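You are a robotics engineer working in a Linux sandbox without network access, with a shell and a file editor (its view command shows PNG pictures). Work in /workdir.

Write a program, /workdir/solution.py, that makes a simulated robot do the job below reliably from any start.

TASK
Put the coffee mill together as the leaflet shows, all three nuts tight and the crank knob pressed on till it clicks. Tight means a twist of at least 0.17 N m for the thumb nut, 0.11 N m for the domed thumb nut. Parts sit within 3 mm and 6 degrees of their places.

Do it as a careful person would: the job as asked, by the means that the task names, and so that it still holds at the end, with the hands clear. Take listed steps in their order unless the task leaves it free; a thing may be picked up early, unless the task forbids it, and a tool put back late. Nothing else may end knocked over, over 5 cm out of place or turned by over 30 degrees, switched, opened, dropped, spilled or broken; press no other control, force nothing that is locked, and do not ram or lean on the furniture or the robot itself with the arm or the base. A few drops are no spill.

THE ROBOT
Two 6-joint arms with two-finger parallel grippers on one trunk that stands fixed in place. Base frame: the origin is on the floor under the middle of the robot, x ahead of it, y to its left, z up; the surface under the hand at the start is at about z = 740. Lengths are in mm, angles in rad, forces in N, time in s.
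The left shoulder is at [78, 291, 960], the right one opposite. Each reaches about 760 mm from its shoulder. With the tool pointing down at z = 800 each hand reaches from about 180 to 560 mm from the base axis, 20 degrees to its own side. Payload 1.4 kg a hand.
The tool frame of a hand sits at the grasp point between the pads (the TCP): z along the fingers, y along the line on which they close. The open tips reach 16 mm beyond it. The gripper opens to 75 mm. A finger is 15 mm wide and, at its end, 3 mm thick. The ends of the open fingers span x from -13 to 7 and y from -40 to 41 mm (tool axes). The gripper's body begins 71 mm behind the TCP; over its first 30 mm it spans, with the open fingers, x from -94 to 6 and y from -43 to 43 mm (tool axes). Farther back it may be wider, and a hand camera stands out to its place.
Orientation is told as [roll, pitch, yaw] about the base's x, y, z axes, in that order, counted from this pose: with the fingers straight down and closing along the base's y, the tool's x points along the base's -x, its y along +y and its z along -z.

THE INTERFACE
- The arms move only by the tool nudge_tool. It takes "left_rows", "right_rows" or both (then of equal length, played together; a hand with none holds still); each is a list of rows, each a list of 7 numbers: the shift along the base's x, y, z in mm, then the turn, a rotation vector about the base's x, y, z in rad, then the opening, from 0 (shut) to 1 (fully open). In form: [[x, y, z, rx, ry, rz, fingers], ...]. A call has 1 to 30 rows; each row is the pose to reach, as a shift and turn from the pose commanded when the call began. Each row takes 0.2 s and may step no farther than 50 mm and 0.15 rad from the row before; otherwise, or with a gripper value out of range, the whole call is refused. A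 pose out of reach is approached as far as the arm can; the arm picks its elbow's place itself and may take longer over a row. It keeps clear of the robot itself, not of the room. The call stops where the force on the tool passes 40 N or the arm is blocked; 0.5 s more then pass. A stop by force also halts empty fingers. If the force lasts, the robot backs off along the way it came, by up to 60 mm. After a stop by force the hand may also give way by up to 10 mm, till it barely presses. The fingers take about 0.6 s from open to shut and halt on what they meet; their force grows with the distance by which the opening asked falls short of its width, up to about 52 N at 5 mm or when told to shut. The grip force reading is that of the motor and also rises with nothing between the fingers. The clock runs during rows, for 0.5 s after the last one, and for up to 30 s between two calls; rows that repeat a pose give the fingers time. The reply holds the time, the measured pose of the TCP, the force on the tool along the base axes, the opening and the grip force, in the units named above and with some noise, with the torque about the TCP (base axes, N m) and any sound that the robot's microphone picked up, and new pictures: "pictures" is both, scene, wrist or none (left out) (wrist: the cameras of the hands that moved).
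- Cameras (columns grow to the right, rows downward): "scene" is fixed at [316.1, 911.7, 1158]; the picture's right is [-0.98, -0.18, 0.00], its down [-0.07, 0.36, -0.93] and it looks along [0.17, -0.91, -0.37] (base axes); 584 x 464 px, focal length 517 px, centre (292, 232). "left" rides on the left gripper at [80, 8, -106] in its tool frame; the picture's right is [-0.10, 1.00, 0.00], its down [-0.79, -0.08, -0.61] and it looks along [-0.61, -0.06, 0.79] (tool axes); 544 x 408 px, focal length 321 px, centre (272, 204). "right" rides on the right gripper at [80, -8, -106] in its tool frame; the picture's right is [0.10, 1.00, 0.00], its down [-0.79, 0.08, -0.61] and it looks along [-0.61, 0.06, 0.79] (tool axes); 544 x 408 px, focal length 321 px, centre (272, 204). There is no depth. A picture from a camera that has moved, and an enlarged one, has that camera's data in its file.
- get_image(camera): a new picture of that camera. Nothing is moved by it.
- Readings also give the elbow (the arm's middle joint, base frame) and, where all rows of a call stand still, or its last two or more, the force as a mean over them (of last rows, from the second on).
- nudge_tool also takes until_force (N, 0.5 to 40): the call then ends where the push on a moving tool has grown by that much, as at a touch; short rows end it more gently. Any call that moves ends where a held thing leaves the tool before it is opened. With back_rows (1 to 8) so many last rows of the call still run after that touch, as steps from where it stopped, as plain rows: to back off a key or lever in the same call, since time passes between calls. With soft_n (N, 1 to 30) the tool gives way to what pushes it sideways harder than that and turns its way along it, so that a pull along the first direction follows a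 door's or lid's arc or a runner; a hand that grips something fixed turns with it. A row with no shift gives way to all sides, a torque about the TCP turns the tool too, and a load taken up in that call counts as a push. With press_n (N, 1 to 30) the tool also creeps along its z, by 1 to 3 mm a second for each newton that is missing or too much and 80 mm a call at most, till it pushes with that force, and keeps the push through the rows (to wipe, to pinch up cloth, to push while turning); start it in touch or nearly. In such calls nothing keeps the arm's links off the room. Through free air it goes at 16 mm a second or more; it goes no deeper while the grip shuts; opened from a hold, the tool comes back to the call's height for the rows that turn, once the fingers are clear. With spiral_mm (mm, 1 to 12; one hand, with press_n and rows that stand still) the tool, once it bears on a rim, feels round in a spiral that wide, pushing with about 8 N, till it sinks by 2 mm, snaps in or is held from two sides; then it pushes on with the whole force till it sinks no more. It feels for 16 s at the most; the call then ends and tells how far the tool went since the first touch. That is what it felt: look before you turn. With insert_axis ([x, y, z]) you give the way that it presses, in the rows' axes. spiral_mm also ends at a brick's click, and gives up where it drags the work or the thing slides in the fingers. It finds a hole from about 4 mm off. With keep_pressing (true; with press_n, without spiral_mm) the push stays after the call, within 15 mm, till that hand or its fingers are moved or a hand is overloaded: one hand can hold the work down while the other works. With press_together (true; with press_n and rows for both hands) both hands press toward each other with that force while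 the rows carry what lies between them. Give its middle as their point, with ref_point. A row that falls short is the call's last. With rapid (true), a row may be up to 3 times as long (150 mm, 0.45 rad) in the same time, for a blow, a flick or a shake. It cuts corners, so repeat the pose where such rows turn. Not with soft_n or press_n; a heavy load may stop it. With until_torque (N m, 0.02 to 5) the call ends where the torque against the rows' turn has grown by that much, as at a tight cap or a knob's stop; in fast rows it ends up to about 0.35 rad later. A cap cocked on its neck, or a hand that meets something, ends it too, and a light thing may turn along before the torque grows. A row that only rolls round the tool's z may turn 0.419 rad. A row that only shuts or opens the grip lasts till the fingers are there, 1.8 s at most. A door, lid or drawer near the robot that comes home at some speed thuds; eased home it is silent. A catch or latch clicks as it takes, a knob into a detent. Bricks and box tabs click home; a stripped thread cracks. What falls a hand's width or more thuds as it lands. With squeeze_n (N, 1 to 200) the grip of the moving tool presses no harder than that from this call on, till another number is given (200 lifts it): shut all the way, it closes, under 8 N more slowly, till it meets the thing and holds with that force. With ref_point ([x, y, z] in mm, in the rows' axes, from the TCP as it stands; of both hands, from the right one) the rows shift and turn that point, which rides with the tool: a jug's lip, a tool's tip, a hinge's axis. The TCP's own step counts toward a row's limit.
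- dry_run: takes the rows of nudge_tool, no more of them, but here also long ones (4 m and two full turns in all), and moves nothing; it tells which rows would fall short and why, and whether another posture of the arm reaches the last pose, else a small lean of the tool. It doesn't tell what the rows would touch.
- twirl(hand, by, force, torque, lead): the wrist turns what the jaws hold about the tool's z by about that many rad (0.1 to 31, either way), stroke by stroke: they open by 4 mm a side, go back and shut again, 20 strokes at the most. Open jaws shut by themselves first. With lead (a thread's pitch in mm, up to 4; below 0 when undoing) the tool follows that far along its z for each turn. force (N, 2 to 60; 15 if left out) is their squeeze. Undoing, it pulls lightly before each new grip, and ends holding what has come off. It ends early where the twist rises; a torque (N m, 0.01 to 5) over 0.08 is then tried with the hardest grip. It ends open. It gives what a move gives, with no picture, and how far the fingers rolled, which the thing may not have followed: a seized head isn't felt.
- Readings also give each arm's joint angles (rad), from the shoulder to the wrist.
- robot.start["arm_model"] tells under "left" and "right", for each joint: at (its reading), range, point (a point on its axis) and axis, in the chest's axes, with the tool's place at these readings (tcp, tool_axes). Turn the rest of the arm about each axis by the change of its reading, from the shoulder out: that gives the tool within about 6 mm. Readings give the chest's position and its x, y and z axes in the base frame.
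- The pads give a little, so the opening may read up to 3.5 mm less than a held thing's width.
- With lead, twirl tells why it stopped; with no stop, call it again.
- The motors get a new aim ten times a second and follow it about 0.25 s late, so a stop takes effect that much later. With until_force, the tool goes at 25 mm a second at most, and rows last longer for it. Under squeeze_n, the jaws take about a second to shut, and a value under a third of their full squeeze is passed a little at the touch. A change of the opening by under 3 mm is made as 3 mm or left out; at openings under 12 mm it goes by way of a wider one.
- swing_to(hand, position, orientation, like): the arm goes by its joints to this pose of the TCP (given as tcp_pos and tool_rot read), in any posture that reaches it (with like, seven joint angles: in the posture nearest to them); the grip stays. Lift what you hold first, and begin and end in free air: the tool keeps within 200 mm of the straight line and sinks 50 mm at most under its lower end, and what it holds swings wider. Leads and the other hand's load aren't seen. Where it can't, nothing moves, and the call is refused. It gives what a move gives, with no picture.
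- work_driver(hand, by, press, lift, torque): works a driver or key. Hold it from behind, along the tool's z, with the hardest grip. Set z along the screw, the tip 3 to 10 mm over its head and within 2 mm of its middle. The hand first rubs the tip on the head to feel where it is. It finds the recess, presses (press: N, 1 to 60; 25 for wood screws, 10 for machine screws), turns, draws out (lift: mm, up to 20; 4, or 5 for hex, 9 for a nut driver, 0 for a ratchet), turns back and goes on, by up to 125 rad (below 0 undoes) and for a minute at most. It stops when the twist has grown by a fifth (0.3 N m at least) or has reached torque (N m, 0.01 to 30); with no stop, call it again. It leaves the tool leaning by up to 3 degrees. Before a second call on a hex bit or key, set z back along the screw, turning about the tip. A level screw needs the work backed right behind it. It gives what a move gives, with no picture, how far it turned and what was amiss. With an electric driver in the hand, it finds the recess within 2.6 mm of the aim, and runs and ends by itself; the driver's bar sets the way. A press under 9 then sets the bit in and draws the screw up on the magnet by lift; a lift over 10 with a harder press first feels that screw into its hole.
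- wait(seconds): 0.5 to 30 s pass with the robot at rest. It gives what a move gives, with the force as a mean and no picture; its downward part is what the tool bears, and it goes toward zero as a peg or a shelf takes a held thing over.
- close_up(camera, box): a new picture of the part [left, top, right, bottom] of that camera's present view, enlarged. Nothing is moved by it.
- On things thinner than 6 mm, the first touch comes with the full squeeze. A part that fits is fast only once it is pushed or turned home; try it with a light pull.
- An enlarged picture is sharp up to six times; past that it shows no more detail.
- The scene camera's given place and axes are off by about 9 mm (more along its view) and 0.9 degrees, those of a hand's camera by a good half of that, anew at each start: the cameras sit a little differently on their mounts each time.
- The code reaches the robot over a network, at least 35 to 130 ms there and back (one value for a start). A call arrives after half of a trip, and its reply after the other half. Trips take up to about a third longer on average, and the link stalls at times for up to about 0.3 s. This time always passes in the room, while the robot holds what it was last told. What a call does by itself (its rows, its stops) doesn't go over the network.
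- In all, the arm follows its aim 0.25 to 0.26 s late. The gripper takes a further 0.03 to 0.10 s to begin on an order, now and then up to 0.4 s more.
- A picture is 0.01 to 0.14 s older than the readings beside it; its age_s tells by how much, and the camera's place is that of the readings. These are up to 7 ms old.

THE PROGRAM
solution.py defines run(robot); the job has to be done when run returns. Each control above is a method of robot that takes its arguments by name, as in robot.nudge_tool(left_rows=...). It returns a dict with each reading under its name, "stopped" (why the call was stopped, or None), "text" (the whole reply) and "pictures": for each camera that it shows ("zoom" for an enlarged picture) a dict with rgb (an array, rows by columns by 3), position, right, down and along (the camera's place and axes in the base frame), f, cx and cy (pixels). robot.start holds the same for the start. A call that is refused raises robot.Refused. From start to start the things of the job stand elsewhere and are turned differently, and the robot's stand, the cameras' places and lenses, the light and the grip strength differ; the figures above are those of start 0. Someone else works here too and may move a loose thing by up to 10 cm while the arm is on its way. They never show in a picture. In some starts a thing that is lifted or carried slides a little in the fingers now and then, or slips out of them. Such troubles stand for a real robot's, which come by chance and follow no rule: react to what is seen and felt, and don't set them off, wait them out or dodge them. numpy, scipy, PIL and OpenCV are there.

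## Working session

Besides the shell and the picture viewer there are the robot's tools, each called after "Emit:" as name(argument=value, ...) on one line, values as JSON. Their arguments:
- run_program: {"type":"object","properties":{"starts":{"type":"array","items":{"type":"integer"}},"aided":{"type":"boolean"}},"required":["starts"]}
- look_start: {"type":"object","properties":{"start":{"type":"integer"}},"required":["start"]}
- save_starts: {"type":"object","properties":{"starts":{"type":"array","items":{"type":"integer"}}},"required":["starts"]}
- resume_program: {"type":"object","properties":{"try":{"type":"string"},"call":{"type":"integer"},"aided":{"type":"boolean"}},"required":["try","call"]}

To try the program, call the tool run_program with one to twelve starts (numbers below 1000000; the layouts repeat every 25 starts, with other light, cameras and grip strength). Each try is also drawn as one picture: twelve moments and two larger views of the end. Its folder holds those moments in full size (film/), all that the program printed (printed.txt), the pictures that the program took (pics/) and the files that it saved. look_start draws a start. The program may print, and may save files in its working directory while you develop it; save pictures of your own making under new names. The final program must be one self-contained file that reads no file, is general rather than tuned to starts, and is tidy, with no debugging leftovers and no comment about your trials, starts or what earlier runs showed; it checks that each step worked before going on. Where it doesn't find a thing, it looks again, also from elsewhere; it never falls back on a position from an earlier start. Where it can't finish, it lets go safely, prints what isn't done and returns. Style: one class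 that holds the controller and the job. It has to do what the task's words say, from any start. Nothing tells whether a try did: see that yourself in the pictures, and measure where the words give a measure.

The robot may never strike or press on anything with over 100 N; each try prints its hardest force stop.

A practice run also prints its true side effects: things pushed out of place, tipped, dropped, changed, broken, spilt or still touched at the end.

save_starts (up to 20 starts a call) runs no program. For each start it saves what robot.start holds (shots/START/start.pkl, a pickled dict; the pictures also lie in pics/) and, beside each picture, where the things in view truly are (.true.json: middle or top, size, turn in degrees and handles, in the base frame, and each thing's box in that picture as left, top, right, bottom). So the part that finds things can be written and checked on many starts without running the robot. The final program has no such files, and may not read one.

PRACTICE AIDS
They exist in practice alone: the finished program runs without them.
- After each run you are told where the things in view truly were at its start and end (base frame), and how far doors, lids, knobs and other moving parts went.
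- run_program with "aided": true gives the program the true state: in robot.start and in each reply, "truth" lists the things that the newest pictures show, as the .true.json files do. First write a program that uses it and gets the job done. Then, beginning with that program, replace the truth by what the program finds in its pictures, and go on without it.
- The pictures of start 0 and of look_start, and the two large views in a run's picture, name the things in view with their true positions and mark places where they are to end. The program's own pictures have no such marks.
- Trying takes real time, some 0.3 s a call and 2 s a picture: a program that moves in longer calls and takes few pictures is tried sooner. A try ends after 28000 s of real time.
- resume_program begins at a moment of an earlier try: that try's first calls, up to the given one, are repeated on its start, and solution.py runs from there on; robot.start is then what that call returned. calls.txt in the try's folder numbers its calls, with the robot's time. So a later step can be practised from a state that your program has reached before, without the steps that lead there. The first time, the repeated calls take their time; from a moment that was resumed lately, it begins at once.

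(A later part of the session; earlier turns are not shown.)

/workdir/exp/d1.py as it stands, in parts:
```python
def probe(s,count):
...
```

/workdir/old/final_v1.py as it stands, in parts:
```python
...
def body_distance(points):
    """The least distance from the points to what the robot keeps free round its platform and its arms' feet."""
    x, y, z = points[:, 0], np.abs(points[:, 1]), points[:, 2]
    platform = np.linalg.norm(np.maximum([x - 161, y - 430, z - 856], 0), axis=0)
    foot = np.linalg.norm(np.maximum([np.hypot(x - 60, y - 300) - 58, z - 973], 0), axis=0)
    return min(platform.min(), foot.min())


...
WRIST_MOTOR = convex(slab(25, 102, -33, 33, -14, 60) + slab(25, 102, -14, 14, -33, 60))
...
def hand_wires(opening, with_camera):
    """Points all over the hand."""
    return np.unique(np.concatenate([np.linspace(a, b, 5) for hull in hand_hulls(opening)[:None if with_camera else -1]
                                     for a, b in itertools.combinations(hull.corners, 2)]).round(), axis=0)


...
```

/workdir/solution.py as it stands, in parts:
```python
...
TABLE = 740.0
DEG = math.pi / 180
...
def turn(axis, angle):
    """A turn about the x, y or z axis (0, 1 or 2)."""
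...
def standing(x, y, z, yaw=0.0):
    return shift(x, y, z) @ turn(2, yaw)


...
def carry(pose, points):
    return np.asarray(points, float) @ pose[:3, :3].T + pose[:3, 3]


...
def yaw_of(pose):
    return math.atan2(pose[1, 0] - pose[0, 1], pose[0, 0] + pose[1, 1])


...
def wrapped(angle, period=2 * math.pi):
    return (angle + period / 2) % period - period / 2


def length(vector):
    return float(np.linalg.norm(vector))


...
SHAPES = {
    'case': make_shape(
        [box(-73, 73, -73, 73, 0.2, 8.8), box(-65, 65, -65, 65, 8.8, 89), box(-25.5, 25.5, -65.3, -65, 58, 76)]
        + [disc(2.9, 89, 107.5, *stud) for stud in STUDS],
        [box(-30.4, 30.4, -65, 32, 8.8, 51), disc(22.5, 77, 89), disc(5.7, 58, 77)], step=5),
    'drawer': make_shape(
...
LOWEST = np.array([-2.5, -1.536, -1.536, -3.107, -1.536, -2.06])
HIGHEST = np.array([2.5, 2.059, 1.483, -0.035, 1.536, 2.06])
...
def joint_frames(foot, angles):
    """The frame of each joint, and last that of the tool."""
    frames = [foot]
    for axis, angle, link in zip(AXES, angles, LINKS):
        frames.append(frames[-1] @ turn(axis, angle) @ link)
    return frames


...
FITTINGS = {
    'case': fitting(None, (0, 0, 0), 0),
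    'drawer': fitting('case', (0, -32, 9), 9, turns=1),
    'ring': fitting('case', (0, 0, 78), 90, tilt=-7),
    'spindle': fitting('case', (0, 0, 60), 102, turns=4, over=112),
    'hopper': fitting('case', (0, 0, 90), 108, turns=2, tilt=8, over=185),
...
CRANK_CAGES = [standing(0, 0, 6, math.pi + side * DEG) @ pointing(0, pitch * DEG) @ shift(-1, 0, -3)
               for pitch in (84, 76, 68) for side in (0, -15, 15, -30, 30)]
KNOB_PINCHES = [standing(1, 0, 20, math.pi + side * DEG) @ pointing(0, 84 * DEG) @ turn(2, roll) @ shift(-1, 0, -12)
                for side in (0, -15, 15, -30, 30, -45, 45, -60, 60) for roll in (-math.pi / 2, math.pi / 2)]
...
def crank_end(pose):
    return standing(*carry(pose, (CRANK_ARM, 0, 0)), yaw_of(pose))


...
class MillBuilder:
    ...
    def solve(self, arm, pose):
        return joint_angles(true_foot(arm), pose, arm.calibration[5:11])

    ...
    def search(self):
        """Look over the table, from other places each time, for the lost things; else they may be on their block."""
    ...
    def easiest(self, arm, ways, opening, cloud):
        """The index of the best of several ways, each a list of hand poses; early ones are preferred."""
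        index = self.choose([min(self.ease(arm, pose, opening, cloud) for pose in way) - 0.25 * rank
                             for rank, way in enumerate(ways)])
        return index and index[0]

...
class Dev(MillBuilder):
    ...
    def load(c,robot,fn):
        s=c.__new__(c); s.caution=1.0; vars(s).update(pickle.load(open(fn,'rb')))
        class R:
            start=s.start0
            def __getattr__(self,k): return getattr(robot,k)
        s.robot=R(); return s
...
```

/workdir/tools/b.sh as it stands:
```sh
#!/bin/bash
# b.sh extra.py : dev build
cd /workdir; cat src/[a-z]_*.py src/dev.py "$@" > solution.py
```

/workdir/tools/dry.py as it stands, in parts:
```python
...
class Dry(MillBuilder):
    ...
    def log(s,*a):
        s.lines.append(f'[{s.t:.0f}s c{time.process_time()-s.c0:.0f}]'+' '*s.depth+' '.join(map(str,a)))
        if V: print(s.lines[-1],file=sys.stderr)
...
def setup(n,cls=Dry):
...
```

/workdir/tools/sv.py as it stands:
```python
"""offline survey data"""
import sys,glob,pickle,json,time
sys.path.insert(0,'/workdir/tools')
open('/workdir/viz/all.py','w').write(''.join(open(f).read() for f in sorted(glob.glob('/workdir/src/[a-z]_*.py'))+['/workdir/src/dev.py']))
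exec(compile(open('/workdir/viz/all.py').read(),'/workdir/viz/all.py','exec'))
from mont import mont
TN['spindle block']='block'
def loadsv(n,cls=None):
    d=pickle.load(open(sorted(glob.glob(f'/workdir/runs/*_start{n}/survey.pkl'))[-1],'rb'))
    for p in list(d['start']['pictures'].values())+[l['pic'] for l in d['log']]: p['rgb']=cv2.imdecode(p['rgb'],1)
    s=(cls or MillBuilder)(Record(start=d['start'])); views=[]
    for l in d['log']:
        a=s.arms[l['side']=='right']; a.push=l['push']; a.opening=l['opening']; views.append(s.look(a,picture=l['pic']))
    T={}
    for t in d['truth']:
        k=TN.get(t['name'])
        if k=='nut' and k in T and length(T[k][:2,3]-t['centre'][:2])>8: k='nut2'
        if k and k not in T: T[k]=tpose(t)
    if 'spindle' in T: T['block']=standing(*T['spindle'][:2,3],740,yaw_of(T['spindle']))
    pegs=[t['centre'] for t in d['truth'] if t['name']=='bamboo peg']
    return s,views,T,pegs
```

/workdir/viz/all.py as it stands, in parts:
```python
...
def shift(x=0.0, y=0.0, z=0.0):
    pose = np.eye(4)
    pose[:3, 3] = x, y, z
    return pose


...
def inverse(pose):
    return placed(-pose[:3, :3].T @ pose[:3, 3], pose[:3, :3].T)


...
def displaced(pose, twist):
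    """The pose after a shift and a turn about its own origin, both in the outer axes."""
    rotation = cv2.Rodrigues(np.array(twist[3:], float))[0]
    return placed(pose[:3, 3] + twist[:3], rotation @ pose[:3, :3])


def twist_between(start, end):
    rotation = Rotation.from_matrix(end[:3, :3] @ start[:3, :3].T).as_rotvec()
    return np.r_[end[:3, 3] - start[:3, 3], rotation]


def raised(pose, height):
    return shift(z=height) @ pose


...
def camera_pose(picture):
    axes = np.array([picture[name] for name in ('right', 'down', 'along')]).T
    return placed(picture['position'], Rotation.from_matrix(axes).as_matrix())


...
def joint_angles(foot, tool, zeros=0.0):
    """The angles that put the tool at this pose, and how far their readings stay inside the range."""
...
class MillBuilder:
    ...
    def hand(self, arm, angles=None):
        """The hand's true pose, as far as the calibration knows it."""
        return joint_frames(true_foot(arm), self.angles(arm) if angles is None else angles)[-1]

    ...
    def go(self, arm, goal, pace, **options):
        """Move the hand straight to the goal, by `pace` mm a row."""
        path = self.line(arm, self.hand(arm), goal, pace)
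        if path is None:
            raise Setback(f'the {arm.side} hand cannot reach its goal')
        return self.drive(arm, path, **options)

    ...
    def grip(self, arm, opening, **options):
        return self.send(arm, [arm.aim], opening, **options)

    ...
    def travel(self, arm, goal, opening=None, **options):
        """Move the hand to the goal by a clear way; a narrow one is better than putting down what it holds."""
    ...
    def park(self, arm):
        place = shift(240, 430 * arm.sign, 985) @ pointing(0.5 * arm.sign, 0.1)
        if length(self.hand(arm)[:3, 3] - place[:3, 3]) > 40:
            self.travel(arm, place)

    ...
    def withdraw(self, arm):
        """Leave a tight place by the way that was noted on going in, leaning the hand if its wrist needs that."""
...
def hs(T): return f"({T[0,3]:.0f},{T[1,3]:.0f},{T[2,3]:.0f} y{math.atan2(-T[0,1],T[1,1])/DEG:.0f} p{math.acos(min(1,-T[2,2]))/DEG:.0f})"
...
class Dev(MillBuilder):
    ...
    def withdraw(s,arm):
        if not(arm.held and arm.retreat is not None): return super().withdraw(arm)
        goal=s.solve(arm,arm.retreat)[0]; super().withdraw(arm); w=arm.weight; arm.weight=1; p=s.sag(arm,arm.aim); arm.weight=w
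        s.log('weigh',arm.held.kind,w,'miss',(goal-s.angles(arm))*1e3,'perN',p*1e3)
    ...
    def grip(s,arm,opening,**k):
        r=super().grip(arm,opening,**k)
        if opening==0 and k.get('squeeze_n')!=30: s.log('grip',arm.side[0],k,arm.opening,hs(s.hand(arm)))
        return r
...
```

```bash
cd /workdir && cp old/final_v1.py solution.py && cat > tools/pole.py <<'EOF'
import pickle,re,collections
exec(open('/workdir/old/final_v1.py').read())
np.set_printoptions(precision=0,suppress=True,linewidth=190)
out=pickle.load(open('/workdir/runs/055_start103/probe.pkl','rb'))
print(collections.Counter(re.sub(r'[\d.-]+','#',o[3])[:230] for o in out).most_common(8))
for side,foot,Q,r,op in out:
    m=re.search(r'rows? (\d+)',r); i=int(m.group(1))-1 if m and 'meet' in r else None
    F=joint_frames(foot,Q[-1 if i is None else i])
    if i is not None: print(i,'wrist',F[5][:3,3],'j4',F[4][:3,3],'motor',carry(F[4],(102,0,23)),np.array(Q[i])/DEG, re.findall(r"meet [^;.,]*",r)[:1])
EOF
python tools/pole.py | cut -c1-700 | head -60
```

```text
[('every row is in reach', 52), ("right hand would fall short: row #, #, #, #, #, #, #, #, #, #, #, #, #, #, #, #, #, #, # (row #: the arm would meet the robot's body; short by # mm and # rad; no clear posture reaches the last pose from here; it does with the tool", 5), ("right hand would fall short: row #, #, #, #, #, #, #, #, #, #, #, #, #, #, #, #, #, #, #, # (row #: the arm would meet the robot's body; short by # mm and # rad; no clear posture reaches the last pose from here; it does with the t", 5), ("right hand would fall short: row #, #, #, #, #, #, #, #, #, #, #, #, #, #, #, #, #, #, #, #, #, #, #, #, #, # (row #: the arm would meet the robot's body; short by # mm and # rad; no clear
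17 wrist [145. -23. 930.] j4 [145. -23. 930.] motor [ 141.  -34. 1033.] [  73.   32.   59. -174.  -18.   88.] ["meet the robot's body"]
4 wrist [145.   3. 986.] j4 [145.   3. 986.] motor [ 143.   -5. 1090.] [  74.   19.   52. -153.  -42.   -5.] ["meet the robot's body"]
5 wrist [ 156.    3. 1001.] j4 [ 156.    3. 1001.] motor [ 163.   25. 1103.] [  72.   13.   48. -125.  -55.  -21.] ["meet the robot's body"]
14 wrist [ 89.  27. 930.] j4 [ 89.  27. 930.] motor [  89.   33. 1034.] [  85.   32.   49. -156.  -63.   76.] ["meet the robot's body"]
13 wrist [159. -30. 996.] j4 [159. -30. 996.] motor [ 161.  -25. 1101.] [  70.   10.   57. -142.  -24.   -7.] ["meet the robot's body"]
11 wrist [ 156.  -27. 1009.] j4 [ 156.  -27. 1009.] motor [ 158.  -21. 1113.] [  71.    8.   56. -137.  -26.   -7.] ["meet the robot's body"]
16 wrist [152. -25. 985.] j4 [152. -25. 985.] motor [ 148.  -36. 1089.] [  72.   16.   58. -158.  -16.   -2.] ["meet the robot's body"]
15 wrist [140.  37. 999.] j4 [140.  37. 999.] motor [ 139.   31. 1103.] [  77.   21.   44. -145.  -47.   -7.] ["meet the robot's body"]
11 wrist [161. -16. 998.] j4 [161. -16. 998.] motor [ 176.   27. 1092.] [  70.    9.   49. -110.  -63.  -36.] ["meet the robot's body"]
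9 wrist [145. -15. 988.] j4 [145. -15. 988.] motor [ 144.  -17. 1093.] [  73.   15.   56. -150.  -54.   -9.] ["meet the robot's body"]
24 wrist [ 96.  -4. 927.] j4 [ 96.  -4. 927.] motor [  96.   -5. 1032.] [  83.   31.   57. -165.  -60. -101.] ["meet the robot's body"]
8 wrist [ 131.  -40. 1011.] j4 [ 131.  -40. 1011.] motor [ 143.    1. 1106.] [  75.    0.   55. -108.  -63.  -34.] ["meet the robot's body"]
9 wrist [160. -37. 996.] j4 [160. -37. 996.] motor [ 169.  -13. 1097.] [  69.    7.   56. -126.  -55.  -23.] ["meet the robot's body"]
10 wrist [ 157.   22. 1004.] j4 [ 157.   22. 1004.] motor [ 163.   42. 1107.] [  73.   16.   43. -125.  -51.  -19.] ["meet the robot's body"]
6 wrist [144.  24. 978.] j4 [144.  24. 978.] motor [ 142.   19. 1082.] [  75.   24.   47. -152.  -49.   -7.] ["meet the robot's body"]
13 wrist [ 157.  -53. 1009.] j4 [ 157.  -53. 1009.] motor [ 165.  -33. 1111.] [  69.    1.   59. -126.  -50.  -20.] ["meet the robot's body"]
13 wrist [160.  30. 999.] j4 [160.  30. 999.] motor [ 164.   42. 1103.] [  73.   19.   42. -131.  -42.  -14.] ["meet the robot's body"]
16 wrist [ 130.  -63. 1012.] j4 [ 130.  -63. 1012.] motor [ 132.  -55. 1116.] [  73.   -2.   65. -135.  -31.   -9.] ["meet the robot's body"]
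10 wrist [ 147. -104.  978.] j4 [ 147. -104.  978.] motor [ 143. -113. 1082.] [  66.    6.   76. -165.  -28.   -4.] ["meet the robot's body"]
28 wrist [  57.   39. 1012.] j4 [  57.   39. 1012.] motor [  57.   73. 1111.] [  90.   14.   40. -113.  -62.  -29.] ["meet the robot's body"]
23 wrist [  55.   61. 1012.] j4 [  55.   61. 1012.] motor [  54.  136. 1086.] [ 91.  19.  26. -78. -72. -57.] ["meet the robot's body"]
10 wrist [ 109.   28. 1012.] j4 [ 109.   28. 1012.] motor [ 117.   82. 1101.] [ 81.  13.  39. -97. -67. -42.] ["meet the robot's body"]
11 wrist [160.  55. 999.] j4 [160.  55. 999.] motor [ 181.  127. 1072.] [ 74.  23.  25. -80. -71. -57.] ["meet the robot's body"]
23 wrist [ 101.   41. 1011.] j4 [ 101.   41. 1011.] motor [ 111.  119. 1080.] [ 83.  17.  30. -75. -63. -59.] ["meet the robot's body"]
19 wrist [ 82.  13. 932.] j4 [ 82.  13. 932.] motor [  83.   17. 1036.] [  86.   31.   53. -159.  -62. -103.] ["meet the robot's body"]
16 wrist [ 123.   18. 1012.] j4 [ 123.   18. 1012.] motor [ 135.   79. 1095.] [ 79.  12.  39. -91. -68. -48.] ["meet the robot's body"]
23 wrist [  80.   40. 1011.] j4 [  80.   40. 1011.] motor [  83.   87. 1105.] [  87.   15.   38. -103.  -52.  -33.] ["meet the robot's body"]
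4 wrist [ 133.    1. 1004.] j4 [ 133.    1. 1004.] motor [ 135.    7. 1109.] [  76.   12.   51. -138.  -68.  -15.] ["meet the robot's body"]
25 wrist [ 75.  19. 931.] j4 [ 75.  19. 931.] motor [  78.   86. 1011.] [  87.   25.   44. -107.  -80.   38.] ["meet the robot's body"]
5 wrist [ 158.  -59. 1002.] j4 [ 158.  -59. 1002.] motor [ 162.  -49. 1106.] [  68.    3.   62. -137.  -40.  -12.] ["meet the robot's body"]
11 wrist [ 155.  -58. 1009.] j4 [ 155.  -58. 1009.] motor [ 159.  -50. 1113.] [  68.    1.   62. -136.  -33.  -10.] ["meet the robot's body"]
21 wrist [ 114.  -39. 1011.] j4 [ 114.  -39. 1011.] motor [ 127.   22. 1094.] [ 78.   0.  52. -93. -58. -45.] ["meet the robot's body"]
6 wrist [ 124.  -29. 1010.] j4 [ 124.  -29. 1010.] motor [ 136.   21. 1101.] [  77.    3.   52. -102.  -67.  -40.] ["meet the robot's body"]
10 wrist [ 161.   -9. 1000.] j4 [ 161.   -9. 1000.] motor [ 186.   60. 1075.] [ 71.  11.  41. -85. -70. -56.] ["meet the robot's body"]
11 wrist [162. -30. 995.] j4 [162. -30. 995.] motor [ 179.   14. 1089.] [  69.    7.   52. -110.  -63.  -37.] ["meet the robot's body"]
9 wrist [ 159.  -16. 1010.] j4 [ 159.  -16. 1010.] motor [ 174.   26. 1105.] [  71.    7.   48. -108.  -63.  -35.] ["meet the robot's body"]
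16 wrist [  87.   51. 1011.] j4 [  87.   51. 1011.] motor [  93.  124. 1086.] [ 86.  18.  29. -79. -70. -56.] ["meet the robot's body"]
15 wrist [ 81.  18. 930.] j4 [ 81.  18. 930.] motor [  84.   70. 1021.] [  86.   26.   47. -120.  -75.   48.] ["meet the robot's body"]
5 wrist [ 132.  -38. 1010.] j4 [ 132.  -38. 1010.] motor [ 146.   13. 1101.] [  75.    1.   53. -101.  -68.  -41.] ["meet the robot's body"]
17 wrist [143.   2. 998.] j4 [143.   2. 998.] motor [ 141.   -8. 1102.] [  75.   16.   52. -151.  -33.   -4.] ["meet the robot's body"]
18 wrist [ 129.  -25. 1012.] j4 [ 129.  -25. 1012.] motor [ 142.   26. 1102.] [  76.    3.   50. -100.  -65.  -41.] ["meet the robot's body"]
4 wrist [ 137.   37. 1001.] j4 [ 137.   37. 1001.] motor [ 140.   50. 1104.] [  77.   18.   42. -130.  -73.  -20.] ["meet the robot's body"]
12 wrist [145. -12. 996.] j4 [145. -12. 996.] motor [ 142.  -21. 1100.] [  74.   14.   55. -152.  -37.   -5.] ["meet the robot's body"]
12 wrist [140.   8. 997.] j4 [140.   8. 997.] motor [ 143.   16. 1101.] [  75.   15.   50. -138.  -64.  -16.] ["meet the robot's body"]
21 wrist [ 90.  45. 903.] j4 [ 90.  45. 903.] motor [ 99. 147. 924.] [ 85.  38.  25. -62. -80.  -1.] ["meet the robot's body"]
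12 wrist [ 83.  18. 927.] j4 [ 83.  18. 927.] motor [  86.   65. 1020.] [  86.   27.   48. -126.  -74.   52.] ["meet the robot's body"]
21 wrist [ 79.  27. 925.] j4 [ 79.  27. 925.] motor [  82.   83. 1013.] [  87.   28.   44. -117.  -77.   45.] ["meet the robot's body"]
4 wrist [ 148.  -32. 1010.] j4 [ 148.  -32. 1010.] motor [ 155.   -8. 1111.] [  72.    4.   55. -123.  -57.  -23.] ["meet the robot's body"]
15 wrist [ 82.  50. 931.] j4 [ 82.  50. 931.] motor [  84.   68. 1034.] [  86.   33.   43. -143.  -70.   68.] ["meet the robot's body"]
29 wrist [ 32.  91. 948.] j4 [ 32.  91. 948.] motor [ 24. 196. 951.] [ 94.  41.   5. -35. -84. -11.] ["meet the robot's body"]
14 wrist [143. -67. 998.] j4 [143. -67. 998.] motor [ 140.  -77. 1102.] [  70.    5.   67. -156.  -21.   -2.] ["meet the robot's body"]
18 wrist [ 105.   77. 1011.] j4 [ 105.   77. 1011.] motor [ 117.  173. 1051.] [ 83.  27.  13. -50. -66. -79.] ["meet the robot's body"]
10 wrist [ 137.  -97. 1002.] j4 [ 137.  -97. 1002.] motor [ 135. -104. 1106.] [  69.   -3.   74. -152.  -38.   -5.] ["meet the robot's body"]
8 wrist [ 153.  -60. 1011.] j4 [ 153.  -60. 1011.] motor [ 156.  -52. 1115.] [  69.    0.   63. -136.  -33.  -10.] ["meet the robot's body"]
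18 wrist [ 70.  99. 934.] j4 [ 70.  99. 934.] motor [  71.  145. 1028.] [  89.   37.   27. -114.  -77.   52.] ["meet the robot's body"]
15 wrist [147. -42. 995.] j4 [147. -42. 995.] motor [ 143.  -52. 1100.] [  71.   10.   62. -155.  -31.   -4.] ["meet the robot's body"]
6 wrist [ 155.   -0. 1009.] j4 [ 155.   -0. 1009.] motor [ 163.   26. 1110.] [  72.   11.   47. -120.  -57.  -24.] ["meet the robot's body"]
17 wrist [ 74. 108. 929.] j4 [ 74. 108. 929.] motor [ 77. 204. 971.] [ 88.  42.  10. -63. -80.  11.] ["meet the robot's body"]
```

```bash
cd /workdir && cat > tools/pole.py <<'EOF'
import pickle,re,collections
exec(open('/workdir/old/final_v1.py').read())
np.set_printoptions(precision=0,suppress=True,linewidth=190)
out=pickle.load(open('/workdir/runs/055_start103/probe.pkl','rb'))
def body(foot,q):
    read=joint_frames(foot,q)[-1]
    return min(body_distance(carry(read,hand_wires(70,False)))-5, body_distance(carry(read,[(87,-9,-124)]))-21)
bad=[];good=[]
for side,foot,Q,r,op in out:
    m=re.search(r'rows? (\d+)',r); i=int(m.group(1))-1 if m and 'meet' in r else None
    good+=[q for q in Q[4:i]]
    if i is not None and body(foot,Q[i])>0:
        F=joint_frames(foot,Q[i]); bad.append(Q[i]); print(i,round(body(foot,Q[i])),'wrist',F[5][:3,3],'j3',F[3][:3,3],'x',F[6][:3,0]*10,'back',carry(F[6],(-94,0,-200)),np.array(Q[i])/DEG)
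pickle.dump((foot,good,bad),open('/tmp/gb.pkl','wb'))
for px in range(-80,1,10):
  def d(q):
    F=joint_frames(foot,q); P=np.r_[carry(F[6],hand_wires(70,False)),carry(F[4],WRIST_MOTOR.corners)]
    return np.hypot(P[:,0]-px,P[:,1]).min()
  print(px,np.sort([d(q) for q in good])[:8],np.sort([d(q) for q in bad]))
EOF
python tools/pole.py | cut -c1-250 | head -60
```

```text
14 1 wrist [ 89.  27. 930.] j3 [ 83. -44. 950.] x [ 4. -9. -0.] back [ 40.  62. 934.] [  85.   32.   49. -156.  -63.   76.]
24 4 wrist [ 96.  -4. 927.] j3 [ 87. -76. 944.] x [-4.  9.  0.] back [ 84. -64. 931.] [  83.   31.   57. -165.  -60. -101.]
25 7 wrist [ 75.  19. 931.] j3 [ 73. -26. 989.] x [  1. -10.  -0.] back [ 39.  67. 935.] [  87.   25.   44. -107.  -80.   38.]
15 4 wrist [ 81.  18. 930.] j3 [ 77. -36. 981.] x [  1. -10.  -0.] back [ 41.  63. 937.] [  86.   26.   47. -120.  -75.   48.]
12 5 wrist [ 83.  18. 927.] j3 [ 79. -39. 973.] x [  2. -10.  -0.] back [ 42.  63. 933.] [  86.   27.   48. -126.  -74.   52.]
21 6 wrist [ 79.  27. 925.] j3 [ 76. -25. 978.] x [  1. -10.  -0.] back [ 41.  73. 930.] [  87.   28.   44. -117.  -77.   45.]
15 2 wrist [ 82.  50. 931.] j3 [ 78. -18. 960.] x [  3. -10.  -0.] back [ 37.  90. 936.] [  86.   33.   43. -143.  -70.   68.]
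29 17 wrist [ 32.  91. 948.] j3 [  31.  106. 1021.] x [  1. -10.  -0.] back [ -4. 140. 952.] [ 94.  41.   5. -35. -84. -11.]
17 5 wrist [ 74. 108. 929.] j3 [  73.   94. 1002.] x [  0. -10.   0.] back [ 40. 158. 935.] [ 88.  42.  10. -63. -80.  11.]
-80 [44. 48. 53. 57. 61. 64. 66. 67.] [ 95. 118. 122. 123. 124. 127. 129. 130. 136.]
-70 [36. 40. 44. 48. 52. 55. 57. 57.] [ 87. 108. 112. 113. 114. 117. 119. 121. 128.]
-60 [29. 32. 36. 40. 44. 47. 47. 48.] [ 79.  98. 102. 103. 105. 107. 109. 111. 120.]
-50 [24. 26. 29. 32. 36. 38. 38. 39.] [ 72.  88.  92.  93.  95.  97.  99. 102. 112.]
-40 [18. 22. 24. 27. 28. 29. 29. 30.] [ 66.  78.  82.  83.  85.  87.  89.  93. 105.]
-30 [12. 15. 19. 19. 20. 20. 21. 22.] [62. 68. 72. 74. 75. 77. 79. 83. 98.]
-20 [ 9. 10. 10. 10. 11. 12. 13. 13.] [58. 58. 62. 64. 66. 67. 69. 73. 92.]
-10 [1. 3. 5. 5. 6. 7. 7. 7.] [48. 53. 54. 56. 56. 57. 60. 63. 86.]
0 [0. 1. 2. 2. 3. 4. 4. 4.] [38. 43. 44. 46. 47. 50. 53. 56. 81.]
```

```bash
cd /workdir && cat > exp/d4.py <<'EOF'
def run(robot):
    s=Dev(robot); arm=s.arms[1]; s.back=1e4; s.park(s.arms[0]); s.park(arm)
    cam=camera_pose({"position": [143.1, -62.0, 936.5], "right": [-0.0961, -0.0229, -0.9951], "down": [-0.8646, 0.4973, 0.0721], "along": [0.4932, 0.8673, -0.0676]})
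    T=cam@inverse(arm.mount); q,room=joint_angles(arm.foot,T); print(q/DEG,room,hs(T))
    def probe(goals,op):
        S=joint_frames(arm.foot,arm.aim)[-1]
        for name,g in goals.items():
            rows=[twist_between(S,displaced(S,twist_between(S,g)*k/15)).tolist()+[op/75] for k in range(1,16)]
            print(op,name,re.sub(r'(\d+, )+','..',robot.dry_run(right_rows=rows)['text'])[26:170])
    try:
        s.travel(arm,s.hand(arm,q)@shift(z=40),70); s.go(arm,s.hand(arm,q),8)
    except Setback as e: print('SB',e)
    print(arm.readings/DEG)
    G={'x-':T@shift(-30),'x+':T@shift(30),'back':T@shift(z=-30),'up':raised(T,60),'down':raised(T,-30),'fwd':shift(60)@T}
    probe(G,70); s.grip(arm,14); probe(G,14)
    for name,f in (('go',lambda:s.go(arm,s.hand(arm,q)@shift(-12,0,50),8)),('back',lambda:s.go(arm,s.hand(arm,q)@shift(-12,0,-6),8)),('park',lambda:s.park(arm))):
        try: f(); print(name,'ok')
        except Setback as e: print(name,e,s.last['text'].split('\n')[0][:200])
    print(open('log.txt').read()[-1200:] if os.path.exists('log.txt') else '')
EOF
tools/b.sh exp/d4.py
```

```text
(no output)
```

Emit:
run_program(starts=[203], aided=true)

```text
start 203: the program ran to its end; ended at 32 s after 22 calls; force stops 0; side effects: none; picture: runs/056_start203/film.png
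truly, at the start (base frame, mm): coffee mill case middle [530.0, 189.0, 794.0], turned 26.0 degrees; mill drawer middle [338.0, 198.0, 763.0], turned -102.0 degrees; grinding ring middle [610.0, 8.0, 752.0], turned 34.0 degrees; spindle middle [516.0, -33.0, 813.0], turned -114.0 degrees; hopper middle [514.0, 369.0, 760.0], turned 2.0 degrees; hopper lid middle [388.0, 354.0, 751.0], turned -91.0 degrees; bush middle [263.0, 397.0, 745.0], turned 161.0 degrees; setting wheel middle [319.0, 102.0, 744.0], turned 164.0 degrees; crank middle [306.0, 323.0, 750.0], turned -95.0 degrees; washer middle [468.0, -11.0, 774.0], turned -114.0 degrees; thumb nut middle [301.0, -136.0, 752.0], turned -146.0 degrees; domed thumb nut middle [397.0, 18.0, 751.0], turned -33.0 degrees; crank knob middle [300.0, 0.0, 757.0], turned 52.0 degrees; bamboo rail middle [315.0, -405.0, 751.0], turned -90.0 degrees; bamboo rail middle [373.0, -405.0, 751.0], turned -90.0 degrees; bamboo peg middle [365.0, -199.0, 790.0], turned -90.0 degrees
truly, at the end (base frame, mm): coffee mill case middle [530.0, 189.0, 794.0], turned 26.0 degrees; mill drawer middle [338.0, 198.0, 763.0], turned -102.0 degrees; spindle middle [516.0, -33.0, 813.0], turned -114.0 degrees; hopper middle [514.0, 369.0, 760.0], turned 2.0 degrees; hopper lid middle [388.0, 354.0, 751.0], turned -91.0 degrees; bush middle [263.0, 397.0, 745.0], turned 161.0 degrees; setting wheel middle [319.0, 102.0, 744.0], turned 164.0 degrees; crank middle [306.0, 323.0, 750.0], turned -95.0 degrees; washer middle [468.0, -11.0, 774.0], turned -114.0 degrees; thumb nut middle [301.0, -136.0, 752.0], turned -146.0 degrees; domed thumb nut middle [397.0, 18.0, 751.0], turned -33.0 degrees; crank knob middle [300.0, 0.0, 757.0],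 turned 52.0 degrees; bamboo rail middle [315.0, -405.0, 751.0], turned -90.0 degrees; bamboo rail middle [373.0, -405.0, 751.0], turned -90.0 degrees; bamboo peg middle [365.0, -199.0, 790.0], turned -90.0 degrees; bamboo peg middle [407.0, -199.0, 790.0], turned -90.0 degrees
[  93.3   27.5   48.7 -149.4  -69.9   67.7] 0.31561784941582527 (210,52,928 y64 p84)
[  93.5   27.6   48.9 -150.   -69.6   68.2]
70 x- 
70 x+ 
70 back 
70 up 
70 down t: row ..15 (row 9: the arm would meet the robot's body; short by 4.0 mm and 0.0 rad; no clear posture reaches the last pose from here; it does 
70 fwd 
14 x- 
14 x+ 
14 back 
14 up 
14 down 
14 fwd 
go ok
back ok
park ok
```

```bash
cd /workdir && cp old/final_v1.py solution.py && cat > tools/scanstat.py <<'EOF'
import re,glob,collections,numpy as np
np.set_printoptions(precision=1,suppress=True,linewidth=200)
R=collections.defaultdict(list)
for f in sorted(glob.glob('/workdir/runs/0[45][0-9]_*/log.txt')):
    if not re.search('/0(46|47|49|51|52)_',f): continue
    stage=''
    for l in open(f):
        m=re.search(r'===== (\w+)',l)
        if m: stage=m.group(1)
        if 'press_knob' in l: stage='press'
        if 'tighten' in l and stage=='dome': stage='tighten'
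        m=re.search(r"scan (\w) crank \('\(([-\d.]+),([-\d.]+),([-\d.]+) y([-\d.]+) .*T@0\(([-\d]+),([-\d]+),([-\d]+) y([-\d]+)",l)
        if m: R[stage,m.group(1)].append((float(m.group(5))-float(m.group(9))+180)%360-180)
        elif re.search(r'scan \w crank False',l): R[stage,'none'].append(0)
for k,v in R.items():
    v=np.sort(v); print(k,len(v),v[:4],v[-4:],np.median(v))
EOF
python tools/scanstat.py; cat > tools/j5.py <<'EOF'
from dry import *
s=setup(103); arm=s.arms[1]; import collections
def strain(pose):
    left, right = (length((pose - a.foot)[:2, 3]) for a in s.arms)
    return max((left - 335) / 42, (right - 500) / 60, abs(wrapped(yaw_of(pose) + 110 * DEG)) / 0.55, 0)
sites=[standing(x,y,TABLE,yaw*DEG) for x in range(320,441,24) for y in range(50,221,24) for yaw in range(-134,-85,16)]
sites=[p for p in sites if strain(p)<1]; print(len(sites))
for lim in (1.536,1.42,1.35):
    LOWEST[4],HIGHEST[4]=-lim,lim; out=[]
    for site in sites:
        cloud=carry(site,SHAPES['case'].skin); end=crank_end(site@FITTINGS['crank'].seat@turn(1,6*DEG)); o=[]
        for poses,op in ((CRANK_CAGES,50),(KNOB_PINCHES,70)):
            i=s.easiest(arm,[[end@p,end@p@shift(z=-50)] for p in poses],op,cloud)
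            o.append(-1 if i is None else max(abs(s.solve(arm,end@poses[i]@shift(z=z))[0][4]) for z in (0,-50))/DEG)
        out.append(o)
    out=np.array(out); print(lim,(out<0).sum(0),np.percentile(out,[50,80,95,100],axis=0).T.round())
EOF
cd tools; python j5.py
```

```text
('tighten', 'r') 59 [-3.  -2.7 -2.5 -2.3] [ 3.2  5.8 10.6 23.1] -0.19999999999998863
('knob', 'l') 106 [-3.2 -2.9 -2.7 -2.7] [1.5 2.  2.  4. ] -0.30000000000001137
('press', 'l') 95 [-2.5 -2.  -1.8 -1.8] [1.8 2.4 2.6 3.7] 0.0
('press', 'r') 48 [-5.6 -4.  -2.3 -2. ] [1.2 1.4 1.8 1.8] -0.6499999999999915
('crank', 'l') 4 [-0.9 -0.8 -0.6  0.3] [-0.9 -0.8 -0.6  0.3] -0.7000000000000028
('knob', 'r') 22 [-1.5 -1.4 -1.4 -1. ] [1.4 2.  2.2 2.8] -0.09999999999999432
('crank', 'none') 25 [0 0 0 0] [0 0 0 0] 0.0
68
1.536 [0 0] [[57. 67. 70. 73.]
 [67. 72. 78. 82.]]
1.42 [0 0] [[48. 58. 64. 65.]
 [65. 69. 73. 76.]]
1.35 [0 1] [[44. 55. 60. 62.]
 [62. 68. 71. 74.]]
```

```bash
cd /workdir && cat > tools/scanstat2.py <<'EOF'
import re,glob,numpy as np
np.set_printoptions(precision=1,suppress=True,linewidth=200)
P=[]
for f in sorted(glob.glob('/workdir/runs/0[45][0-9]_*/log.txt')):
    if not re.search('/0(46|47|49|51|52)_',f): continue
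    L=open(f).read().split('\n')
    for i,l in enumerate(L):
        m=re.search(r"scan r crank \('\(([-\d.]+),([-\d.]+),([-\d.]+) y([-\d.]+) .*T@0\(([-\d]+),([-\d]+),([-\d]+) y([-\d]+)",l)
        if m and any('take_crank' in x for x in L[i-4:i]):
            e=(float(m.group(4))-float(m.group(8))+180)%360-180
            s=re.search(r"see r spindle .* ([-\d.]+)\] \(.* y([-\d.]+) ",L[i-1])
            if s and any('tighten' in x for x in L[i-6:i]): P.append((float(s.group(2))-float(s.group(1))-float(m.group(8))+180)%360-180)
            if abs(e)>3.9:
                print(f[14:26],round(e,1)); print('\n'.join(x[:190] for x in L[i-2:i+5]))
print(np.sort(P))
EOF
python tools/scanstat2.py
```

```text
046_start110 -5.6
[828 1656s]   see r case 0.66/1485 d [-1.8 -6.1  1.1 -1.5  0.1 -1.3] (360.5,132.5,743.2 y-119.1 t0.1,-0.1) T@0(349,144,740 y-117 t0)
[829 1656s]   see r spindle 0.69/945 d [-0.2 -1.   0.1 -0.5  0.5  0.8] (360.4,131.4,803.3 y-130.9 t0.7,0.4) T@0(348,143,800 y-39 t2)
[830 1656s]   scan r crank ('(372.3,142.1,908.2 y-133.6 t-3.3,-3.0)', array([-15.1,   1.9, 105. ])) T@0(321,109,894 y-128 t6)
[833 1671s]  grip r {'squeeze_n': 15} 40.0 (312,70,923 y-14 p84)
[834 1672s]  !! nudge_tool None ['heard: snap']
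[834 1672s]  grip r {'squeeze_n': 25} 39.0 (312,70,923 y-15 p84)
[844 1692s]  see l case 0.70/861 d [ 1.2  7.6 -0.1  1.6  0.1  3.4] (361.7,140.1,743.1 y-115.7 t0.3,-1.7) T@0(349,144,740 y-117 t0)
046_start118 23.1
[682 1306s]   see r case 0.61/1543 d [-1.4  4.2 -0.1  1.2  1.4  1.4] (342.6,78.8,739.3 y-124.5 t0.2,-0.4) T@0(335,72,740 y-126 t0)
[683 1306s]   see r spindle 0.57/1565 d [-0.6 -3.4  0.2  0.1 -0.7  2.5] (342.2,75.0,799.5 y-127.1 t-0.6,-0.5) T@0(335,73,800 y-45 t1)
[684 1306s]   scan r crank ('(340.6,72.3,903.9 y-110.9 t-4.7,-7.2)', array([  5.7,   1.5, 104.6])) T@0(305,44,896 y-134 t5)
[687 1316s]  free_arc -> [-52.5  79.3]
[689 1322s]  see l case 0.66/1605 d [-1.  -4.   1.6 -0.6 -0.7 -1.4] (341.6,74.9,740.9 y-125.9 t-0.5,0.2) T@0(335,72,740 y-126 t0)
[690 1322s]  see l spindle 0.62/894 d [-0.6 -0.2  0.1 -0.1  0.4  5.4] (340.4,74.8,801.0 y-106.8 t-0.1,0.3) T@0(335,73,800 y-45 t1)
[693 1333s]  stroke Tz 0.08 op 22.8 (340,76,936 y46 p0)
046_start119 10.6
[736 1516s]   see r case 0.62/1445 d [-1.1 -1.  -0.   0.7 -0.1  0.8] (342.4,110.1,741.7 y-116.0 t0.2,-0.2) T@0(339,110,740 y-117 t0)
[737 1516s]   see r spindle 0.58/1301 d [ 0.  -1.3 -0.   0.1  0.   2. ] (342.7,108.6,801.7 y-116.3 t0.2,-0.3) T@0(339,111,800 y-29 t1)
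[738 1516s]   scan r crank ('(341.6,106.4,907.1 y-108.4 t-3.5,-10.8)', array([  3.5,   0.2, 105.3])) T@0(318,75,898 y-119 t4)
[741 1526s]  free_arc -> [-54.   83.5]
[743 1533s]  see l case 0.72/1654 d [-1.  -2.1  0.3 -0.3  0.5 -1.2] (341.5,108.0,742.0 y-117.2 t0.7,0.1) T@0(339,110,740 y-117 t0)
[744 1533s]  see l spindle 0.76/892 d [ 0.2  0.   0.7  0.1 -0.2 -3.3] (342.4,108.1,802.7 y-112.9 t0.5,-0.0) T@0(340,111,800 y-22 t1)
[747 1545s]  stroke Tz 0.27 op 22.5 (345,110,938 y51 p0)
049_start134 -4.0
[863 1689s]   see r case 0.66/1701 d [ 2.2 -2.4 -0.5 -0.8 -0.9 -1.3] (380.9,132.4,740.8 y-94.2 t0.3,0.1) T@0(384,131,740 y-94 t0)
[864 1689s]   see r spindle 0.60/1407 d [-0.4 -2.   0.2 -0.1 -0.  -0.7] (380.8,130.5,800.9 y-100.0 t0.2,0.2) T@0(385,130,800 y-8 t1)
[865 1689s]   scan r crank ('(384.5,134.3,905.8 y-102.0 t-2.5,-6.5)', array([ -2.1,   2.5, 105.1])) T@0(379,88,890 y-98 t9)
[868 1704s]  grip r {'squeeze_n': 15} 41.2 (366,40,918 y-10 p84)
[869 1704s]  !! nudge_tool None ['heard: snap']
[869 1704s]  grip r {'squeeze_n': 25} 40.3 (366,40,918 y-10 p84)
[880 1728s]  see l case 0.55/916 d [-5.7 -4.9 -4.3 -1.1  2.2  3.5] (375.2,127.4,736.4 y-90.7 t2.4,1.3) T@0(384,131,740 y-94 t0)
051_start162 5.8
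[730 1389s]   see r case 0.58/1276 d [-3.  -3.1 -1.5  0.6  0.5  2.8] (354.2,140.9,739.9 y-106.6 t0.2,-0.3) T@0(362,149,740 y-109 t0)
[731 1389s]   see r spindle 0.58/1127 d [ 0.9  1.5  0.2  0.4 -0.5  0.9] (355.3,142.1,800.1 y-102.5 t-0.2,-0.7) T@0(361,149,800 y-114 t0)
[732 1389s]   scan r crank ('(354.3,147.4,906.3 y-104.2 t-1.8,-8.1)', array([ -7. ,  -2.2, 106.3])) T@0(346,109,899 y-110 t3)
[735 1399s]  free_arc -> [-143.1   91.8]
[738 1406s]  see l case 0.68/1817 d [ 3.   4.   1.3  1.  -0.3 -3.4] (357.2,144.9,741.2 y-110.0 t-0.1,-1.3) T@0(362,149,740 y-109 t0)
[739 1406s]  see l spindle 0.73/864 d [ 0.7 -0.9  1.3  0.1 -0.3 -1.2] (357.8,142.6,802.5 y-108.8 t-0.5,-1.4) T@0(361,149,800 y-110 t1)
[740 1414s]  arrive 8 [-1.9 -1.6  0.6]
[-4.9 -3.4 -2.9 -2.6 -1.1 -0.7 -0.7 -0.4 -0.4 -0.1 -0.1  0.6  2.3  2.4  2.5 82.3 85.7 86.5 86.8 86.9 87.1 87.3 87.5 87.9 87.9 88.2 88.3 88.4 88.4 88.5 88.7 88.7 88.8 88.8 89.1 89.2 89.3 89.3 89.4
 89.6 89.6 89.7 89.9 90.2 90.2 90.2 90.6 90.7 90.8 90.9 91.2 92.1]
```

```bash
cd /workdir && cat > tools/droop.py <<'EOF'
import re,glob
for f in sorted(glob.glob('/workdir/runs/05[12]_*/log.txt')):
    o=[];on=False
    for l in open(f):
        if '===== dome' in l: on=True
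        if not on: continue
        for k,t in (('tighten','|T'),('===== knob','|K'),('press_knob','|P'),('heard: snap','snap'),('take_crank','tc')):
            if k in l: o.append(t)
        m=re.search(r"(scan|see) \w crank .*T@0\([-\d]+,[-\d]+,([-\d]+) y[-\d]+ t(\d+)",l)
        if m: o.append(m.group(2)[1:]+'/'+m.group(3))
        m=re.search(r"crankT@\d+\([-\d]+,[-\d]+,([-\d]+) y[-\d]+ t(\d+)",l)
        if m: o.append('END'+m.group(1)[1:]+'/'+m.group(2))
    print(f[14:26],' '.join(o)[:170])
EOF
python tools/droop.py
```

```text
051_start150 
051_start151 
051_start153 |T tc 91/9 |K 97/4 96/5 96/5 |P 96/5 tc 96/5 snap 97/5 END97/5
051_start154 |T tc 91/9 |K 99/3 96/5 96/5 |P 96/5 tc 96/5 snap 96/5 END96/5
051_start156 |T tc 89/11 |K 99/3 96/5 96/5 |P 96/5 tc 96/5 snap 97/5 END97/5
051_start161 |T tc 90/10 |K 98/4 94/6 95/6 |P 95/6 tc 95/6 snap 98/4 END98/4
051_start162 |T tc 92/8 |T |T tc 99/3 |K 98/4 93/7 94/6 |P 94/6 tc 94/6 snap 96/5 END96/5
051_start163 |T tc 92/8 |K 97/4 97/5 94/7 95/6 |P 95/6 tc 95/6 snap 95/6 END95/6
051_start165 |T tc 91/9 |K 98/4 96/5 96/5 |P 96/5 tc 96/5 snap 97/4 END97/4
051_start170 |T tc 90/10 |K END94/6
051_start172 |T tc 93/8 |K 98/4 97/5 96/5 |P 96/5 tc 96/5 snap 98/4 END98/4
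051_start174 |T tc 92/8 |K 99/3 99/3 98/4 |P 98/4 tc 98/4 snap 98/4 END98/4
052_start177 |T tc 92/8 |K 98/4 95/6 94/6 |P 94/6 tc 94/6 snap 96/5 END96/5
052_start180 |T tc 92/8 |K 96/5 95/6 95/6 |P 95/6 tc 95/6 snap 98/4 END98/4
052_start182 |T tc 88/12 |K 98/4 94/6 94/6 |P 94/6 tc 94/6 snap 98/4 END98/4
052_start183 |T tc 92/8 |K 98/4 98/4 94/6 94/6 |P 94/6 tc 94/6 snap 96/5 END96/5
052_start184 |T tc 91/9 |K 96/5 93/7 93/7 |P 93/7 tc 93/7 snap 96/5 END96/5
052_start185 |T tc 91/10 |K 97/4 94/6 94/6 |P 94/6 tc 94/6 snap 97/5 END97/5
052_start189 |T tc 90/10 |K 99/3 94/7 95/6 |P 95/6 tc 95/6 snap 97/4 END97/4
052_start191 |T tc 93/8 |K 99/3 96/5 96/5 |P 96/5 tc 96/5 snap 96/5 END96/5
052_start192 |T tc 89/11 |K 98/4 95/6 95/6 95/6 95/6 95/6 |P 95/6 tc 95/6 snap 97/5 tc 97/5 97/5 END97/5
052_start193 |T tc 89/11 |K 99/3 97/5 96/5 95/6 |P 95/6 tc 95/6 snap 97/4 END97/4
052_start194 |T tc 91/10 |K 98/4 96/5 95/6 |P 95/6 tc 95/6 snap 96/5 END96/5
052_start196 
```

```bash
cd /workdir && cat > exp/d5.py <<'EOF'
def run(robot):
    s=Dev(robot); arm=s.arms[1]; s.back=1e4; s.park(s.arms[0]); s.park(arm)
    cam=camera_pose({"position": [143.1, -62.0, 936.5], "right": [-0.0961, -0.0229, -0.9951], "down": [-0.8646, 0.4973, 0.0721], "along": [0.4932, 0.8673, -0.0676]})
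    T=cam@inverse(arm.mount); q,room=joint_angles(arm.foot,T); H=s.hand(arm,q)
    for yaw in (-15,-18,-21):
        s.travel(arm,H@shift(z=40),70); s.go(arm,H,8)
        k=standing(*carry(H,(0,0,62))); G=k@turn(2,yaw*DEG)@inverse(k)@H@shift(-12,0,50)
        def out(): arm.retreat=G@shift(z=-50); s.withdraw(arm)
        for name,f in (('go',lambda:s.go(arm,G,8)),('grip',lambda:s.grip(arm,14)),('back',out),('up',lambda:s.go(arm,raised(s.hand(arm),30),15)),('park',lambda:s.park(arm)),('park',lambda:s.park(arm))):
            try: f(); print(yaw,name,'ok',(arm.readings/DEG).round())
            except Setback as e: print(yaw,name,e,(arm.readings/DEG).round(),[l[:170] for l in s.last['text'].split('\n') if 'short' in l])
EOF
tools/b.sh exp/d5.py
```

```text
(no output)
```

Emit:
run_program(starts=[203], aided=true)

```text
start 203: the program ran to its end; ended at 82 s after 29 calls; force stops 0; side effects: none; picture: runs/057_start203/film.png
truly, at the start (base frame, mm): coffee mill case middle [530.0, 189.0, 794.0], turned 26.0 degrees; mill drawer middle [338.0, 198.0, 763.0], turned -102.0 degrees; grinding ring middle [610.0, 8.0, 752.0], turned 34.0 degrees; spindle middle [516.0, -33.0, 813.0], turned -114.0 degrees; hopper middle [514.0, 369.0, 760.0], turned 2.0 degrees; hopper lid middle [388.0, 354.0, 751.0], turned -91.0 degrees; bush middle [263.0, 397.0, 745.0], turned 161.0 degrees; setting wheel middle [319.0, 102.0, 744.0], turned 164.0 degrees; crank middle [306.0, 323.0, 750.0], turned -95.0 degrees; washer middle [468.0, -11.0, 774.0], turned -114.0 degrees; thumb nut middle [301.0, -136.0, 752.0], turned -146.0 degrees; domed thumb nut middle [397.0, 18.0, 751.0], turned -33.0 degrees; crank knob middle [300.0, 0.0, 757.0],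 turned 52.0 degrees; bamboo rail middle [315.0, -405.0, 751.0], turned -90.0 degrees; bamboo rail middle [373.0, -405.0, 751.0], turned -90.0 degrees; bamboo peg middle [365.0, -199.0, 790.0], turned -90.0 degrees
truly, at the end (base frame, mm): coffee mill case middle [530.0, 189.0, 794.0], turned 26.0 degrees; mill drawer middle [338.0, 198.0, 763.0], turned -102.0 degrees; spindle middle [516.0, -33.0, 813.0], turned -114.0 degrees; hopper middle [514.0, 369.0, 760.0], turned 2.0 degrees; hopper lid middle [388.0, 354.0, 751.0], turned -91.0 degrees; bush middle [263.0, 397.0, 745.0], turned 161.0 degrees; setting wheel middle [319.0, 102.0, 744.0], turned 164.0 degrees; crank middle [306.0, 323.0, 750.0], turned -95.0 degrees; washer middle [468.0, -11.0, 774.0], turned -114.0 degrees; thumb nut middle [301.0, -136.0, 752.0], turned -146.0 degrees; domed thumb nut middle [397.0, 18.0, 751.0], turned -33.0 degrees; crank knob middle [300.0, 0.0, 757.0], turned 52.0 degrees; bamboo rail middle [315.0, -405.0, 751.0], turned -90.0 degrees; bamboo rail middle [373.0, -405.0, 751.0], turned -90.0 degrees; bamboo peg middle [365.0, -199.0, 790.0], turned -90.0 degrees; bamboo peg middle [407.0, -199.0, 790.0], turned -90.0 degrees
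-15 go ok [  86.   37.   26. -127.  -78.   58.]
-15 grip ok [  86.   37.   25. -125.  -78.   56.]
-15 back ok [ 94.  35.  20. -91. -83.  30.]
-15 up ok [ 93.  31.  19. -87. -83.  32.]
-15 park ok [-35.  -6.  17. -18.  -0.   6.]
-15 park ok [-35.  -6.  17. -18.  -0.   6.]
-18 go ok [  86.   38.   21. -113.  -80.   48.]
-18 grip ok [  86.   38.   21. -113.  -80.   48.]
-18 back the right arm fell short [ 93.  41.   6. -59. -84.   5.] ["right hand out of reach, approached as far as the arm can: row 7 (row 7: the arm would meet the robot's body; short by 4.0 mm and 0.0 rad)"]
-18 up ok [ 93.  38.   5. -56. -84.   8.]
-18 park ok [-35.  -6.  19. -17.  -1.   5.]
-18 park ok [-35.  -6.  19. -17.  -1.   5.]
-21 go ok [ 86.  39.  15. -96. -82.  35.]
-21 grip ok [ 86.  39.  15. -96. -82.  36.]
-21 back the right arm fell short [ 91.  43.   1. -53. -83.   2.] ["right hand out of reach, approached as far as the arm can: row 6 (row 6: the arm would meet the robot's body; short by 10.0 mm and 0.0 rad)"]
-21 up ok [ 91.  40.  -0. -48. -83.   3.]
-21 park ok [-34.  -6.  19. -18.  -1.   6.]
-21 park ok [-34.  -6.  19. -18.  -1.   6.]
```

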